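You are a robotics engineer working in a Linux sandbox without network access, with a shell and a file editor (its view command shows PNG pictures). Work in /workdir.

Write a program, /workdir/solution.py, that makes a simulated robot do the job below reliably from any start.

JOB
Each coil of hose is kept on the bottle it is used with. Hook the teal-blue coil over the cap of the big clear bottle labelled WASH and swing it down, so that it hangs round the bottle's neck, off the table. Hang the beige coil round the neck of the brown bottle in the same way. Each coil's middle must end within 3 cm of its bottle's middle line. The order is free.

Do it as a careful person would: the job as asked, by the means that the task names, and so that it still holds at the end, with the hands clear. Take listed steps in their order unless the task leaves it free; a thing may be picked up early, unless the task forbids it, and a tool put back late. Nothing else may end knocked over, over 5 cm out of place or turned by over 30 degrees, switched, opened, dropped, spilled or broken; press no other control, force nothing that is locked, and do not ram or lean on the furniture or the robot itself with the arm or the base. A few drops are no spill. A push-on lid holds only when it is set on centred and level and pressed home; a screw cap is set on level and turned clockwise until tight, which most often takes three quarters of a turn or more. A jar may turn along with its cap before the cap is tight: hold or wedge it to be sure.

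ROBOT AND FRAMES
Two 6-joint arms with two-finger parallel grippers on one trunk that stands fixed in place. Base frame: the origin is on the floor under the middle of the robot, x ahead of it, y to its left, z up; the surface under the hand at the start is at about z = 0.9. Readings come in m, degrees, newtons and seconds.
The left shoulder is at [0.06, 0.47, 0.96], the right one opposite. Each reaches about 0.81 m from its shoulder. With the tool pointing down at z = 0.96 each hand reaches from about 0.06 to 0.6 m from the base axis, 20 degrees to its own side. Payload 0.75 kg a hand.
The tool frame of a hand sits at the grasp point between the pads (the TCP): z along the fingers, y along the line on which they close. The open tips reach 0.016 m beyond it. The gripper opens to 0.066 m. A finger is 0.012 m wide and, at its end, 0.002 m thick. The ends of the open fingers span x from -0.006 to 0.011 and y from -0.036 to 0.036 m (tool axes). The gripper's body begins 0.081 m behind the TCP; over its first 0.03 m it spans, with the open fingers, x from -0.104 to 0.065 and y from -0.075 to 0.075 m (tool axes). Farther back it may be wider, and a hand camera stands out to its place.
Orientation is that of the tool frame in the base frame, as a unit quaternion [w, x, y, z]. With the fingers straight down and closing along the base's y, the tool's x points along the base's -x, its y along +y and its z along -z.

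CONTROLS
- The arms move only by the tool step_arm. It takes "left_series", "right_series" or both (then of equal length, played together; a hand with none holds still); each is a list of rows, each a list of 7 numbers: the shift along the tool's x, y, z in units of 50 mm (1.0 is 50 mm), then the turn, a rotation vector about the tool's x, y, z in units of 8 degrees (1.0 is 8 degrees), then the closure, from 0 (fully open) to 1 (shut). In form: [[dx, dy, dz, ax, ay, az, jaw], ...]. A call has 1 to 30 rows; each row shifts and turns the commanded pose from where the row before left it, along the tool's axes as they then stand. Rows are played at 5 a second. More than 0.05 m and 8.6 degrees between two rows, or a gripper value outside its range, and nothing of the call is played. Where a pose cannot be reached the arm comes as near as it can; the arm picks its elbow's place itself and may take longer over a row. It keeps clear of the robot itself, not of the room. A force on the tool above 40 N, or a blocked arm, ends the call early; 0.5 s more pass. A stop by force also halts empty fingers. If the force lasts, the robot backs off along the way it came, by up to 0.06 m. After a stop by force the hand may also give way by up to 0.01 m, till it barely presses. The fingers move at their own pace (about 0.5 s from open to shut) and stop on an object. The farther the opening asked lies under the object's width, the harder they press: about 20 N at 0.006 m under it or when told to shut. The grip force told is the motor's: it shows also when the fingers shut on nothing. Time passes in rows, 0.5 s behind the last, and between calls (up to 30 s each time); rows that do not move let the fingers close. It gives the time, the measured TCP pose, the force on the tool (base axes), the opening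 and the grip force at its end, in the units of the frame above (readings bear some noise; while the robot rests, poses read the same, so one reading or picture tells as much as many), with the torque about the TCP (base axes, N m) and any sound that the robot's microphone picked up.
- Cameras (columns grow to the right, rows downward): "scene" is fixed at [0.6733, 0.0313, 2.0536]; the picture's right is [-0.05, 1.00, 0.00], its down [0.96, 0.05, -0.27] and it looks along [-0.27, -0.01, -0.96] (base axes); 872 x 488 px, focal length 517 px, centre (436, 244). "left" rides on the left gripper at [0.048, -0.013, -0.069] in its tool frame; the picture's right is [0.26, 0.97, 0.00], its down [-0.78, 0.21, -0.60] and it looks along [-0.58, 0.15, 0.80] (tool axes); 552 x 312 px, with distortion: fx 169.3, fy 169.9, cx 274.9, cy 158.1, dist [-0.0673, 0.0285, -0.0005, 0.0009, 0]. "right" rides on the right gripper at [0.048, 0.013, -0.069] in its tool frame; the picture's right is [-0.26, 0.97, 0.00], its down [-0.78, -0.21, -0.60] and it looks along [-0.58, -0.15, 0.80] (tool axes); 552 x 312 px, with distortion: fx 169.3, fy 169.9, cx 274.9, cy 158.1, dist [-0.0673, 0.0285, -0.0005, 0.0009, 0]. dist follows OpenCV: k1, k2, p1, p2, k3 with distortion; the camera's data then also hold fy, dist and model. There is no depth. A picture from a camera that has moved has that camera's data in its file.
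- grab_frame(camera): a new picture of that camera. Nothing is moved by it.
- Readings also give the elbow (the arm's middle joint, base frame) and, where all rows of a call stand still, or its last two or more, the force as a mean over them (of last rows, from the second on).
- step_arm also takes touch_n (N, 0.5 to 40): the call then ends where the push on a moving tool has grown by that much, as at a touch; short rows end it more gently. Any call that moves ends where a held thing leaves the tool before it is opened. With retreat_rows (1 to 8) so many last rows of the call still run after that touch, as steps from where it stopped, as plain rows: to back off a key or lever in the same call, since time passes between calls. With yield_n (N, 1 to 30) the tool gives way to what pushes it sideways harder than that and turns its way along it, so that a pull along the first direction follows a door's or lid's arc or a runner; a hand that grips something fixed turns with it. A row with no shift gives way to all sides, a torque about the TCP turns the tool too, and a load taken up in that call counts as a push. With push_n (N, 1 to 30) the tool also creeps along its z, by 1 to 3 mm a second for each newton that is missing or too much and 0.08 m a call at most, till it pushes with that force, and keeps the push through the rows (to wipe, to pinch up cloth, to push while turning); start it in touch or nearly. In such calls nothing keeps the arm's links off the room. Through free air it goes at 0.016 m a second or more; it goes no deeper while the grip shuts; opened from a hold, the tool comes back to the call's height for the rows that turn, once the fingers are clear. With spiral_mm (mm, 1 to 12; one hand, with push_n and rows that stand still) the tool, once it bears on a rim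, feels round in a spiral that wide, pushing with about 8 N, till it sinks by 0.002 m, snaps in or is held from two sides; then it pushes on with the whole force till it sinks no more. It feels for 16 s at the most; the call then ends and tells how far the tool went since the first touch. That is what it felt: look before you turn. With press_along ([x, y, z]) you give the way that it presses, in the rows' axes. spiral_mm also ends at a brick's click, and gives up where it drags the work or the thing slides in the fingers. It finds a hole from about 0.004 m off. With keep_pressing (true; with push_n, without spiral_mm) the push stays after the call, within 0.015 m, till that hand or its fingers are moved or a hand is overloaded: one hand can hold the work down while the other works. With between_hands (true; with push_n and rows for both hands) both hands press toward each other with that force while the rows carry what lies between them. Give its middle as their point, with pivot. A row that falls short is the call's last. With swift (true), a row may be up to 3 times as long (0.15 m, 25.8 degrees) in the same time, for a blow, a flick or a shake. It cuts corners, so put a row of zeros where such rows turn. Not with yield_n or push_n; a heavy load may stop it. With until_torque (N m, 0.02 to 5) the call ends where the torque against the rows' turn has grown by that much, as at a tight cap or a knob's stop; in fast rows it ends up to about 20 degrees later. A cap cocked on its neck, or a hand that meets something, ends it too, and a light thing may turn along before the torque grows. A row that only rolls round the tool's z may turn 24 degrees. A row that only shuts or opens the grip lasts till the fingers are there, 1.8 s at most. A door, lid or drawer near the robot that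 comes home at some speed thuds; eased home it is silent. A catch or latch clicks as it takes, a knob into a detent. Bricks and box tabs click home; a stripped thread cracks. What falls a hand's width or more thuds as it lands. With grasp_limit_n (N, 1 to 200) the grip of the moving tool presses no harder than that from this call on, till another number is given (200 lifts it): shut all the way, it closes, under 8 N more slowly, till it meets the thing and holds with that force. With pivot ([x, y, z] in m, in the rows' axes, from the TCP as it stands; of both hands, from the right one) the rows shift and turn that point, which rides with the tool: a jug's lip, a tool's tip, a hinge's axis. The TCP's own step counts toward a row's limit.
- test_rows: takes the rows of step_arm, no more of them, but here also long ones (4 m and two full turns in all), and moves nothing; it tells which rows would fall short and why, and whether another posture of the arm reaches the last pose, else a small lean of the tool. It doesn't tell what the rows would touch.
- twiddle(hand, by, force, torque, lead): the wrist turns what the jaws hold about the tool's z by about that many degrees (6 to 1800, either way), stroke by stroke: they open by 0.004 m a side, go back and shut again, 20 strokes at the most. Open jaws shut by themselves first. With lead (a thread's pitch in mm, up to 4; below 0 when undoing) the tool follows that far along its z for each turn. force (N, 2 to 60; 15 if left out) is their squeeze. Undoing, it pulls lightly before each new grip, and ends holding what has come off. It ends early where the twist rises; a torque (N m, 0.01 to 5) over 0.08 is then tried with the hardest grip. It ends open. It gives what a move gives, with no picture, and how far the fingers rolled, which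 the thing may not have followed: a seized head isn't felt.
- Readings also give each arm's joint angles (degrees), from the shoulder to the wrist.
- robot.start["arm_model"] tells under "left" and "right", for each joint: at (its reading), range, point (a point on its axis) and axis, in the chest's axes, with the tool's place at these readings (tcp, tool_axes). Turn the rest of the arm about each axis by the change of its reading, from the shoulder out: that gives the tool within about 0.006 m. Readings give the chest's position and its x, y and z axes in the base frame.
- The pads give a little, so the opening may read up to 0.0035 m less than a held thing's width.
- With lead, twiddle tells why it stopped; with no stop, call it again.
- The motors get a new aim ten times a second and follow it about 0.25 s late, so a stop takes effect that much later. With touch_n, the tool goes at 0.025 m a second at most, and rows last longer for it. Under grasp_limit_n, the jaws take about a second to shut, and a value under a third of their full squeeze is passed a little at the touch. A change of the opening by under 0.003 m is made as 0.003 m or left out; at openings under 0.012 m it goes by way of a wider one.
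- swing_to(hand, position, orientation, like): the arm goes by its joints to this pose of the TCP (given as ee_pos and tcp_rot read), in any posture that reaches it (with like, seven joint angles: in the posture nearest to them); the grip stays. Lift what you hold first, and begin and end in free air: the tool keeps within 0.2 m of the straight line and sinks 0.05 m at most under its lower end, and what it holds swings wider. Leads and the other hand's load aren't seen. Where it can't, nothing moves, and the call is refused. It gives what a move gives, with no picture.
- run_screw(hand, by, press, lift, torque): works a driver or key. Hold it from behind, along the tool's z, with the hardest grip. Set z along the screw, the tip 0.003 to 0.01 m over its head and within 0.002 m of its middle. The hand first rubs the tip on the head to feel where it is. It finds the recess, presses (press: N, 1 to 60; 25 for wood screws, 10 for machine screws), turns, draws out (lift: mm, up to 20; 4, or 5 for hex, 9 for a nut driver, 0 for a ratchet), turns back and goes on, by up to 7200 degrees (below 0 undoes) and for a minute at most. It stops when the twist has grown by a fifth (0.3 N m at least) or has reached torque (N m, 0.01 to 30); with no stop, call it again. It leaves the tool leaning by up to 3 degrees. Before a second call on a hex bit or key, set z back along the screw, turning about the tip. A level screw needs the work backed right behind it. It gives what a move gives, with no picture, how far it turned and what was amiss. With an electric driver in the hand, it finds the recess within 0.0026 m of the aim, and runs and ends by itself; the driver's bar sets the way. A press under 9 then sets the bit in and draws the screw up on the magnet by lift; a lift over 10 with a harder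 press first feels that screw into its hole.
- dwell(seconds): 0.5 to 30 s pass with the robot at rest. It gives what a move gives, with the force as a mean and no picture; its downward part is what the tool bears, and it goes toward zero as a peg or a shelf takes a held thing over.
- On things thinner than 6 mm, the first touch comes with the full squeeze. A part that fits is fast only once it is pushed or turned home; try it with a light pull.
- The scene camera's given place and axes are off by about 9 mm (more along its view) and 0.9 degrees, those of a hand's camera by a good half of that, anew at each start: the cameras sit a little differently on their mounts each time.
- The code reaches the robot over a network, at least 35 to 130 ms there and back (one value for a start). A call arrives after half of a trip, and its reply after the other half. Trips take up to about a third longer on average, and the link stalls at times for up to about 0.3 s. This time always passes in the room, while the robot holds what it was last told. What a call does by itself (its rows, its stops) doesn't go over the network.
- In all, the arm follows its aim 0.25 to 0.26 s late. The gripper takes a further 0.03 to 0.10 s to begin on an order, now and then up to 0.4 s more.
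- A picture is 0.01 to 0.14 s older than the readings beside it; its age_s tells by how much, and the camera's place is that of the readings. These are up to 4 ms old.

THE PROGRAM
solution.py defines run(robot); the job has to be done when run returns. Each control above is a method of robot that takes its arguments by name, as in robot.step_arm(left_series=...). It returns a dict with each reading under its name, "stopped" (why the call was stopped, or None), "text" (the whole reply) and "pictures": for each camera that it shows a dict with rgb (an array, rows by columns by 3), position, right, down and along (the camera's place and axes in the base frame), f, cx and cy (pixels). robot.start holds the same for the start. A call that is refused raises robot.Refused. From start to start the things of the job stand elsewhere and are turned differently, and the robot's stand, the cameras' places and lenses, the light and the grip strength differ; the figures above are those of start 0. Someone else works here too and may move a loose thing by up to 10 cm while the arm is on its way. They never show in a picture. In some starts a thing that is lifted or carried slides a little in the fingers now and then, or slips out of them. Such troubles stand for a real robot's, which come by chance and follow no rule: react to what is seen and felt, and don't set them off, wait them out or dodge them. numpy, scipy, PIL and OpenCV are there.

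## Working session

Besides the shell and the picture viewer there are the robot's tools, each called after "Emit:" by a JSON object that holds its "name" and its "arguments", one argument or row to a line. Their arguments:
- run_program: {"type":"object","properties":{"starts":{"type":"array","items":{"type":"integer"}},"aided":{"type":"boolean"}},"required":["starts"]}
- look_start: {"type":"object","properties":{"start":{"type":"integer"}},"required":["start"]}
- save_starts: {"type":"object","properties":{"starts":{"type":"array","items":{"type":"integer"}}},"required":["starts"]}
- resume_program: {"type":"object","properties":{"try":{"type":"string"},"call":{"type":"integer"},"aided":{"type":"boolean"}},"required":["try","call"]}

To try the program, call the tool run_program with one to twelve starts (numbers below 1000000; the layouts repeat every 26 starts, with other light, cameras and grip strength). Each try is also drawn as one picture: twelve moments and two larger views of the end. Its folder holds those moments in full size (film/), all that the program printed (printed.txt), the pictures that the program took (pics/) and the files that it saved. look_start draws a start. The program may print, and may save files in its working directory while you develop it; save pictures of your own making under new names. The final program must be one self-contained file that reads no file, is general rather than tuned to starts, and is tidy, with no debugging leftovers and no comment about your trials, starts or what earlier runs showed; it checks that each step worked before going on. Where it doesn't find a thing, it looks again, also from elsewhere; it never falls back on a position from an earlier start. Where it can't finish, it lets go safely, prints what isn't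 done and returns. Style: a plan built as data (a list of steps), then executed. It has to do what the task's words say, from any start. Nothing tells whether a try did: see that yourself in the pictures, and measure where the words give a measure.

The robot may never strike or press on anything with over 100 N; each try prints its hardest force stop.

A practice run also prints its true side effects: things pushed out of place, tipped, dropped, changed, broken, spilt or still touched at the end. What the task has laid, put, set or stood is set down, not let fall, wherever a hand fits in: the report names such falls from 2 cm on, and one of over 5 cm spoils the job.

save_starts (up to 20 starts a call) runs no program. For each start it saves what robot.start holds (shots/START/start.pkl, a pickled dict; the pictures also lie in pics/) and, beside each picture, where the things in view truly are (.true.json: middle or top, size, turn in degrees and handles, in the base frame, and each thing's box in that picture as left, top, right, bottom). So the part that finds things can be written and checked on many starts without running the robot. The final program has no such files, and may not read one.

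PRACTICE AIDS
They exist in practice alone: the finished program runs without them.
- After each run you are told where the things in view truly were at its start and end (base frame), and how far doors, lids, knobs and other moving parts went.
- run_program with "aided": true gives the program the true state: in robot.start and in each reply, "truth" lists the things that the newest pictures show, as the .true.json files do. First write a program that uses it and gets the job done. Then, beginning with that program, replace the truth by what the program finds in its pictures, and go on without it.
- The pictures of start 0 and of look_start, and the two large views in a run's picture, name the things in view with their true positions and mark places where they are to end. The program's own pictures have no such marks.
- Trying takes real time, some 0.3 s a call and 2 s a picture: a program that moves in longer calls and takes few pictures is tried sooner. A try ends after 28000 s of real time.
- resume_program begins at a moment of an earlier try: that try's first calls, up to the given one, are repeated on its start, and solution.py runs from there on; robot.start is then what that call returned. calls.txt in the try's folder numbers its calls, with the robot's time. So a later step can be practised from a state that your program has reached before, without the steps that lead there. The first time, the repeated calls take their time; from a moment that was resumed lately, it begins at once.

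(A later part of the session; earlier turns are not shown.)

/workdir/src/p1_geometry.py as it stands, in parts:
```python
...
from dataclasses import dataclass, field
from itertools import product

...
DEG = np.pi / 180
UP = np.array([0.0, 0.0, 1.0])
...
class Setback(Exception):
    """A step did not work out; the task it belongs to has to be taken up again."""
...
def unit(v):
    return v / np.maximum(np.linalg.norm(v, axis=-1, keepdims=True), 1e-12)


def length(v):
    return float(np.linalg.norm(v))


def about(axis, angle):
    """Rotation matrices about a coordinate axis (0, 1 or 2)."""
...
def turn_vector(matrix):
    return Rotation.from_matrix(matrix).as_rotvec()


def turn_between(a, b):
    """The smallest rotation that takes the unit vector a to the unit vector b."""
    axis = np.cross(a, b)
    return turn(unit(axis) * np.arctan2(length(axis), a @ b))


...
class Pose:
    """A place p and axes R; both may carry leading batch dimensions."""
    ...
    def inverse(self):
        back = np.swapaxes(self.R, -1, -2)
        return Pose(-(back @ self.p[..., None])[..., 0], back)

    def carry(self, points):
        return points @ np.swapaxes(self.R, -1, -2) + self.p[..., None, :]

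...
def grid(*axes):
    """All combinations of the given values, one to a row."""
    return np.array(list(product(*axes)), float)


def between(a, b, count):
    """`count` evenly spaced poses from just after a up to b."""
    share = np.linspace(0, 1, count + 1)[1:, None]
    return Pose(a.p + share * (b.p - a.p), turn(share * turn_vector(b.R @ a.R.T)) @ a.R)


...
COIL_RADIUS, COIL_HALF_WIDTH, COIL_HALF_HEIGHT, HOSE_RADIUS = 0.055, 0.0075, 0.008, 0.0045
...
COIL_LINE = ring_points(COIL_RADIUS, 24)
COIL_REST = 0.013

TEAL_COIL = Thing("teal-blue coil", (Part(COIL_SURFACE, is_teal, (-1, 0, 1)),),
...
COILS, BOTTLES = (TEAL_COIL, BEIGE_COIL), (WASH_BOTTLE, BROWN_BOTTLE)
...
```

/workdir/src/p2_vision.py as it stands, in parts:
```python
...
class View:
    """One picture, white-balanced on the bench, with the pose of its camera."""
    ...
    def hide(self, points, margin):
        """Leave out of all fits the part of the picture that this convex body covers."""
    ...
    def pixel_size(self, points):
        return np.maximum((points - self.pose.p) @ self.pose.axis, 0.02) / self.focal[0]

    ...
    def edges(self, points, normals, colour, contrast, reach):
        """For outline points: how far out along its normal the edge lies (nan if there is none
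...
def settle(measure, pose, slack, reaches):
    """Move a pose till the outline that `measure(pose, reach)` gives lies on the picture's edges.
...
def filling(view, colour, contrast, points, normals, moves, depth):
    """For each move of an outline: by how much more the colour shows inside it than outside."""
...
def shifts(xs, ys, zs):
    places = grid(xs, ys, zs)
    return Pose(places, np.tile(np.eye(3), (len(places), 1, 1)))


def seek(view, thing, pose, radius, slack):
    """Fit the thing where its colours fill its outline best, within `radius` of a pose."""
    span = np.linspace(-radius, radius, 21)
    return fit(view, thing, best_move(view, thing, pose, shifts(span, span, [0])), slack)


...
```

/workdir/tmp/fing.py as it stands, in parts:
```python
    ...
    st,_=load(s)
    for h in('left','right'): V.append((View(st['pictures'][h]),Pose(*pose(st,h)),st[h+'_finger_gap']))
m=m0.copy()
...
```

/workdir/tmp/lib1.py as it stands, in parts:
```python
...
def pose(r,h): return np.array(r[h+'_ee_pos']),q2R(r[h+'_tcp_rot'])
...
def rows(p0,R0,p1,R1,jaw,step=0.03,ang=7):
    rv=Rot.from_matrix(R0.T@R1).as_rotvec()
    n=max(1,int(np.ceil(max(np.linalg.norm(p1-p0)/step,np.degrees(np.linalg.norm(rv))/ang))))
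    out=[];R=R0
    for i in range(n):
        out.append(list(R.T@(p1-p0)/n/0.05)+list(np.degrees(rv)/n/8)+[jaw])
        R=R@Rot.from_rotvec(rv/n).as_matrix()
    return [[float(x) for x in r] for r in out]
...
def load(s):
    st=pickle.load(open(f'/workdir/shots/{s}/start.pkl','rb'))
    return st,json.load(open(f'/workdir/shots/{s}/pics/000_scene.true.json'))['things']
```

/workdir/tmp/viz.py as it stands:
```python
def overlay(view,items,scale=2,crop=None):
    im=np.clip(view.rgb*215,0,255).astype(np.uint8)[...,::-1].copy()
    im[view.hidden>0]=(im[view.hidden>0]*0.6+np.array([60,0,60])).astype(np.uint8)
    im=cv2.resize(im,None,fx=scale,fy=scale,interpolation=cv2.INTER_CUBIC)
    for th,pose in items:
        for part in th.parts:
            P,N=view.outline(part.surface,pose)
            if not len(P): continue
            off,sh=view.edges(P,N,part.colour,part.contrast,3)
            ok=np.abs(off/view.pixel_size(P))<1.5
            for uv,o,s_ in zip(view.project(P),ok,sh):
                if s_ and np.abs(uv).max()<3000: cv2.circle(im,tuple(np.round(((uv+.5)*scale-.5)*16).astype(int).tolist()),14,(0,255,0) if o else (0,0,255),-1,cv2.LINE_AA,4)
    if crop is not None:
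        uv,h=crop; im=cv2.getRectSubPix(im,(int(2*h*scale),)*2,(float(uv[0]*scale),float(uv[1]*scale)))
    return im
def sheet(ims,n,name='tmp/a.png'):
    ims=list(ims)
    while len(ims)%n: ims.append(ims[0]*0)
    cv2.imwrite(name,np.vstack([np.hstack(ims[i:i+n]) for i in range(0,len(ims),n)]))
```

View /workdir/tmp/b.png

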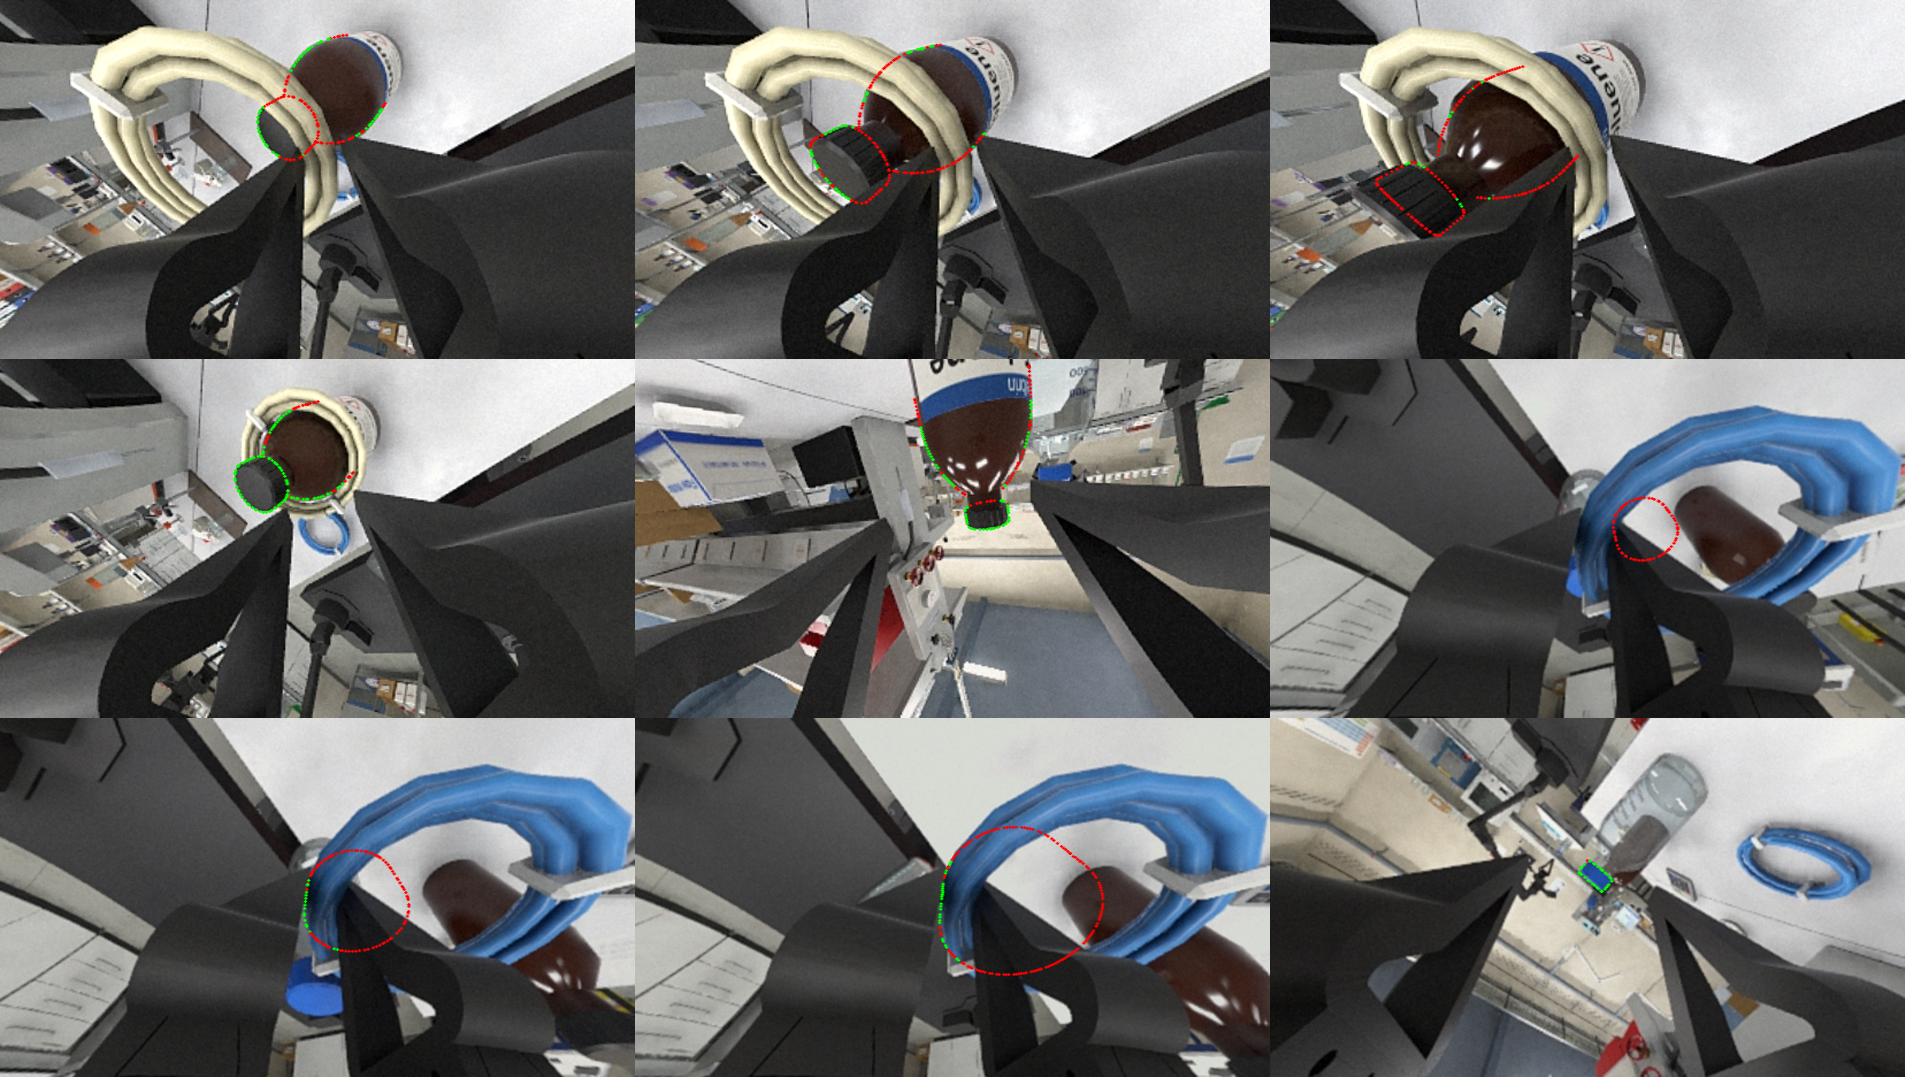

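```bash
cd /workdir && cat > src/p3_arm.py <<'E'
# ---------------------------------------------------------------- the arm

UPPER_ARM, FOREARM, HAND = 0.3058, 0.3, 0.1997
FLANGE = np.array([[0.0, 0, 1], [0, 1, 0], [-1, 0, 0]])
JOINT_LOW = np.array([-125, -60, 16, -165, 12, -167]) * DEG
JOINT_HIGH = np.array([125, 78, 150, 165, 120, 167]) * DEG
JOINT_LAG = np.array([0.25, 0.6, 0.35, 0.2, 0.2, 0.2]) * DEG    # how far friction keeps a joint behind its aim
FULL_OPENING = 0.066
WALL_WIDTHS = (0.008, 0.03)                                    # openings that mean a coil's wall is held

# A finger's sections in the tool frame: z, least and greatest x, inner and outer face from the pad.
FINGER = np.array([(0.0165, -0.0015, 0.0082, 0.0, 0.001), (0.004, -0.006, 0.011, 0.001, 0.0065),
                   (-0.008, -0.01, 0.013, 0.002, 0.012), (-0.02, -0.014, 0.016, 0.003, 0.017),
                   (-0.032, -0.018, 0.022, 0.004, 0.023), (-0.044, -0.022, 0.027, 0.005, 0.025),
                   (-0.056, -0.026, 0.028, 0.005, 0.026), (-0.068, -0.028, 0.028, 0.005, 0.027)])
# The rest of the hand as balls: x, y, z and radius.
HAND_BALLS = np.vstack([grid([-0.033, 0, 0.033], np.linspace(-0.075, 0.075, 7), [-0.081], [0]),
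                        grid([-0.033, 0.033], [-0.075, 0.075], [-0.112], [0]),
                        grid([-0.105], [-0.022, 0.022], [-0.0955], [0]),
                        grid([-0.115], [-0.022, 0.022], [-0.131], [0]),
                        grid([0.054], [-0.012, 0.012], [-0.078, -0.1], [0.015]),
                        [(-0.088, 0, -0.122, 0.028), (-0.05, 0, -0.125, 0.025),
                         (0, 0, -0.13, 0.04), (0, 0, -0.165, 0.04)]])
# The arm as balls: the share of the way from wrist (0) over elbow (1) to shoulder (2), and radius.
ARM_BALLS = np.array([(0, 0.045), (0.15, 0.045), (0.3, 0.045), (0.45, 0.04), (0.6, 0.035), (0.75, 0.04),
                      (0.88, 0.05), (1, 0.05), (1.3, 0.05)])
FINGER_POINTS = 10 * len(FINGER)


def finger_points(opening, side):
    return np.array([(x, side * (opening / 2 + y), z) for z, low, high, inner, outer in FINGER
                     for x, y in ((low, inner), (high, inner), (low, outer), (high, outer), ((low + high) / 2, outer))])


@cache
def hand_balls(opening):
    fingers = np.vstack([finger_points(opening, side) for side in (-1, 1)])
    return np.vstack([np.c_[fingers, np.zeros(len(fingers))], HAND_BALLS])


def finger_outline(eye):
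    """Points and outward normals along the edges of the open fingers, seen from `eye` in the tool frame."""
    points, normals = [], []
    for side in (-1, 1):
        upper, lower = np.array([0.0082, side * 0.0332, 0.0164]), np.array([-0.0015, side * 0.0327, 0.0156])
        for start, edge, share in ((upper, 0.028 * np.array([0.2, side * 0.44, -1]), np.linspace(0.06, 1, 20)),
                                   (upper, lower - upper, np.linspace(0.25, 0.75, 6)),
                                   (lower, 0.04 * np.array([-0.343, side * 0.09, -1]), np.linspace(0.06, 1, 20))):
            normal = unit(np.cross(edge, start - eye))
            normal *= np.sign(normal @ (start - [0, side * 0.037, -0.004]))
            points.extend(start + share[:, None] * edge)
            normals.extend([normal] * len(share))
    return np.array(points), np.array(normals)


def true_mount(view):
    """The hand camera's pose on the tool, from a picture of the open fingers posed in the tool frame."""
    def measure(at, reach):
        points, normals = finger_outline((at.inverse() @ view.pose).p)
        points, normals = at.carry(points), normals @ at.R.T
        return points, normals, view.pixel_size(points), *view.edges(points, normals, is_dark, darkness, reach)

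    darkness = (-1 / 3,) * 3
    moves = shifts(*[np.linspace(-0.016, 0.016, 13)] * 3)
    score = filling(view, is_dark, darkness, *finger_outline(view.pose.p), moves, 0.0025)
    fingers = settle(measure, moves[np.argmax(score - 200 * np.sum(moves.p ** 2, 1))],
                     [0.01] * 3 + [0.007] * 3, (10, 10, 6, 4, 3, 3))
    return fingers.pose.inverse() @ view.pose if fingers.support > 0.6 else view.pose


class Arm:
    """One arm with its gripper and camera. Tool poses are best guesses of the truth: the readings,
    put right by what the camera has last shown of their tilt and height."""

    def __init__(self, robot, side):
        self.robot, self.side, self.reading = robot, side, robot.start
        self.shoulder = np.add(robot.start["chest position"], robot.start["arm_model"][side]["point"][1])
        self.skew, self.lift = np.eye(3), 0.0
        self.home = self.aim = self.joints
        self.heading = np.zeros(6)
        self.asked_opening = FULL_OPENING
        self.held = None    # pose of the coil in the tool frame, its x axis toward the fingers
        self.eye = View(robot.start["pictures"][side])
        self.given_mount = self.eye.pose = self.read_tool.inverse() @ self.eye.pose
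        self.eye.pose = true_mount(self.eye)

    @property
    def read_tool(self):
        w, x, y, z = self.reading[f"{self.side}_tcp_rot"]
        return Pose(np.array(self.reading[f"{self.side}_ee_pos"]), Rotation.from_quat([x, y, z, w]).as_matrix())

    @property
    def tool(self):
        return self._put_right(self.read_tool)

    @property
    def joints(self):
        return self.joints_for(self.tool)

    @property
    def opening(self):
        return round(self.reading[f"{self.side}_finger_gap"], 3)

    @property
    def grips_wall(self):
        return self.asked_opening == 0 and WALL_WIDTHS[0] < self.opening < WALL_WIDTHS[1]

    def _put_right(self, read):
        return Pose(read.p + self.lift * UP, read.R @ self.skew)

    def _chain(self, joints):
        q = np.moveaxis(joints, -1, 0)
        upper = about(2, q[0]) @ about(1, q[1] - np.pi / 2)
        fore = upper @ about(1, q[2])
        hand = fore @ about(0, q[3]) @ about(1, q[4]) @ about(0, q[5])
        elbow = self.shoulder + UPPER_ARM * upper[..., 0]
        wrist = elbow + FOREARM * fore[..., 0]
        return elbow, wrist, Pose(wrist + HAND * hand[..., 0], hand @ FLANGE)

    def tool_at(self, joints):
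        return self._put_right(self._chain(joints)[2])

    def joints_for(self, tool):
        """Elbow-up joint angles; a pose out of reach gives a straight elbow."""
        axes = tool.R @ self.skew.T
        x, y, z = np.moveaxis(tool.p - self.lift * UP - HAND * axes[..., 2] - self.shoulder, -1, 0)
        out = np.hypot(x, y)
        yaw = np.arctan2(y, x)
        bend = np.arccos(np.clip((out ** 2 + z ** 2 - UPPER_ARM ** 2 - FOREARM ** 2) / (2 * UPPER_ARM * FOREARM), -1, 1))
        lean = np.arctan2(out, z) - np.arctan2(FOREARM * np.sin(bend), UPPER_ARM + FOREARM * np.cos(bend))
        m = np.swapaxes(about(2, yaw) @ about(1, lean + bend - np.pi / 2), -1, -2) @ axes @ FLANGE.T
        return np.stack([yaw, lean, bend, np.arctan2(m[..., 1, 0], -m[..., 2, 0]),
                         np.arccos(np.clip(m[..., 0, 0], -1, 1)), np.arctan2(m[..., 0, 1], m[..., 0, 2])], -1)

    def balls(self, joints, opening, held=None):
        """Centres and radii of balls that stand for the fingers, the hand, a held coil and the arm, in this order."""
        elbow, wrist, read = self._chain(joints)
        hand = hand_balls(opening)
        if held is not None:
            hand = np.vstack([hand, np.c_[held.carry(COIL_LINE), np.full(len(COIL_LINE), 0.011)]])
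        share = ARM_BALLS[:, :1]
        links = (wrist[..., None, :] + np.minimum(share, 1) * (elbow - wrist)[..., None, :]
                 + np.maximum(share - 1, 0) * (self.shoulder - elbow)[..., None, :])
        return np.concatenate([self._put_right(read).carry(hand[:, :3]), links], -2), np.r_[hand[:, 3], ARM_BALLS[:, 1]]

    def sight(self, opening, held=None):
        """The hand camera in the tool frame, with what the fingers and a held coil cover."""
        view = copy(self.eye)
        view.hidden = np.zeros_like(view.hidden)
        for side in (-1, 1):
            points = finger_points(opening, side)
            for first in range(0, len(points) - 5, 5):
                view.hide(points[first:first + 10], 3)
        if held is not None:
            sections = held.carry(about(2, np.linspace(0, 2 * np.pi, 25)).dot(COIL_CORNERS.T).swapaxes(1, 2))
            for pair in zip(sections[:-1], sections[1:]):
                view.hide(np.vstack(pair), 2)
        return view

    def view(self):
        view = View(self.robot.grab_frame(camera=self.side)["pictures"][self.side], self.eye.white)
        view.pose = self._put_right(view.pose @ self.given_mount.inverse()) @ self.eye.pose
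        view.hidden = self.sight(self.opening).hidden
        return view

    def level(self, seen, rest):
        """Learn the readings' tilt and height from a thing that stands upright at the height `rest`.
        Gives the thing's pose as it follows from them."""
        tool, fix = self.tool, turn_between(seen.axis, UP)
        place = tool.p + fix @ (seen.p - tool.p)
        self.skew = self.skew @ tool.R.T @ fix @ tool.R
        self.lift += rest - place[2]
        return Pose(np.r_[place[:2], rest])

    def _play(self, rows):
        jaw = 1 - self.asked_opening / FULL_OPENING
        for first in range(0, len(rows), 30):
            series = [[*map(float, row), jaw] for row in rows[first:first + 30]]
            self.reading = self.robot.step_arm(**{f"{self.side}_series": series})
            if self.reading["stopped"] or "out of reach" in self.reading["text"]:
                self.aim, self.heading = self.joints, np.zeros(6)
                raise Setback(f"the {self.side} arm ended its move early: {self.reading['stopped'] or 'out of reach'}")
            if self.held is not None and not self.grips_wall:
                raise Setback(f"the coil has left the {self.side} hand")

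    def set_opening(self, opening):
        self.asked_opening = opening
        self._play(np.zeros((3, 6)))

    def _follow(self, path, pace):
        """Play a joint path, each joint led by its friction in the way that it turns."""
        path = np.vstack([self.joints, path])
        path = np.vstack([np.linspace(a, b, 2 + int(np.abs(b - a).max() / (0.3 * DEG)))
                          for a, b in zip(path[:-1], path[1:])])
        aims = [self.aim]
        for step in np.diff(path, axis=0):
            heading = np.clip(self.heading + step / (0.15 * DEG), -1, 1)
            aims.append(aims[-1] + step + JOINT_LAG * (heading - self.heading))
            self.heading = heading
        aims = np.array(aims)
        aims[:, 2] = np.maximum(aims[:, 2], 8 * DEG)
        tools = self._chain(aims)[2]
        steps = tools[:-1].inverse() @ tools[1:]
        effort = np.max([np.linalg.norm(steps.p, axis=1) / 0.045, np.linalg.norm(turn_vector(steps.R), axis=1) / (8 * DEG),
                         np.abs(np.diff(aims, axis=0)).max(1) / (10 * DEG)], 0)
        covered = np.r_[0, np.cumsum(effort)]
        time = np.linspace(0, 1, 3 + int(1.5 * covered[-1] / pace))
        aims = np.stack([np.interp(covered[-1] * time ** 2 * (3 - 2 * time), covered, q) for q in aims.T], 1)
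        tools = self._chain(aims)[2]
        steps = tools[:-1].inverse() @ tools[1:]
        self.aim = aims[-1]
        self._play(np.c_[steps.p / 0.05, turn_vector(steps.R) / (8 * DEG)])

    def move(self, path, pace=1.0, tolerance=0.004):
        """Follow a joint path, then make up what the soft joints have left of it."""
        goal = self.tool_at(path[-1])
        self._follow(path, pace)
        for _ in range(3):
            miss = self.tool.inverse() @ goal
            if length(miss.p) < tolerance and length(turn_vector(miss.R)) < 1.5 * DEG:
                return
            self._follow(path[-1:], pace)
        if length(self.tool.p - goal.p) > 0.012:
            raise Setback(f"the {self.side} hand does not get to its place")

    def glide(self, *goals, tolerance=0.002):
        """Take the tool slowly, in straight lines, through these poses."""
        legs = zip((self.tool, *goals[:-1]), goals)
        path = np.vstack([self.joints_for(between(a, b, 6)) for a, b in legs])
        slack = 5 * DEG
        if np.any((path < JOINT_LOW - slack) | (path > JOINT_HIGH + slack)):
            raise Setback(f"the {self.side} arm cannot reach the next pose")
        self.move(path, 0.3, tolerance)


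E
python - <<'E'
s=open('/workdir/src/p1_geometry.py').read()
s=s.replace("from itertools import product","from functools import cache\nfrom itertools import product")
s=s.replace("COIL_REST = 0.013\n","COIL_CORNERS = grid([COIL_RADIUS - COIL_HALF_WIDTH, COIL_RADIUS + COIL_HALF_WIDTH], [0], [-COIL_HALF_HEIGHT, COIL_HALF_HEIGHT])\nCOIL_REST = 0.013\n")
open('/workdir/src/p1_geometry.py','w').write(s)
E
python --version
cat > tmp/t.py <<'E'
exec(open('tmp/lib1.py').read()); exec(''.join(open(f'src/{n}.py').read() for n in('p1_geometry','p2_vision','p3_arm'))); exec(open('tmp/viz.py').read())
class Rb: pass
rb=Rb(); rb.start,T=load(5)
arms={h:Arm(rb,h) for h in('left','right')}
for a in arms.values(): print(np.round((a.eye.pose.p-a.given_mount.p)*1000,1),np.round(a.joints/DEG,1))
L=pickle.load(open('runs/006_start5/log.pkl','rb'))
ims=[]
for i in (0,4,11,14,19,26):
    e=L[i]; a=arms[e['cam']]; a.reading=e['r']
    rb.grab_frame=lambda camera:{'pictures':{camera:e['pic']}}
    v=a.view(); th=COILS[i>=14]
    cs=[t for t in e['truth'] if 'coil' in t['name']]; c=cs[0 if i<14 else 1]
    f=seek(v,th,Pose(np.array(c['centre'])),.02,[.01]*3+[.2,.2,.001]); f=fit(v,th,f.pose,[.01]*3+[.2,.2,.001],12)
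    print(i,a.opening,np.round((f.pose.p-c['centre'])*1000,1),np.round(f.pose.lean/DEG,1),c['tilt'],f.support,f.shown)
    if i in(4,19): v.hidden=a.sight(a.opening,a.tool.inverse()@f.pose).hidden
    im=overlay(v,[(th,f.pose)],1.5)
    cn,_=cv2.findContours(cv2.resize(v.hidden,None,fx=1.5,fy=1.5),cv2.RETR_LIST,cv2.CHAIN_APPROX_NONE); cv2.drawContours(im,cn,-1,(0,255,255),1)
    ims.append(im)
sheet(ims,2)
E
python tmp/t.py
```

```text
Python 3.13.15
[ 2.  -3.7  1.2] [ 1.000e-01 -8.100e+00  7.960e+01 -1.000e-01  1.089e+02  2.000e-01]
[-3.4 -5.5  6.6] [-1.000e-01 -8.000e+00  7.950e+01  1.000e-01  1.089e+02  2.000e-01]
0 0.043 [-0.8 -4.1  0.8] 2.6 0 0.8870292887029289 0.8184931506849316
4 0.014 [-0.8 -6.1 -0.6] 4.3 0 0.7360406091370558 0.5777126099706745
11 0.026 [ 4.2 -2.3 -0.3] 2.6 0 0.9289617486338798 1.0
14 0.043 [ 4.6 -0.1  5.6] 4.3 0 0.9107142857142857 0.8517110266159695
19 0.018 [3.7 1.3 6.7] 22.2 19 0.8873239436619719 0.6574074074074074
26 0.03 [4.8 5.7 8.8] 20.2 18 0.7378640776699029 0.9321266968325792
```

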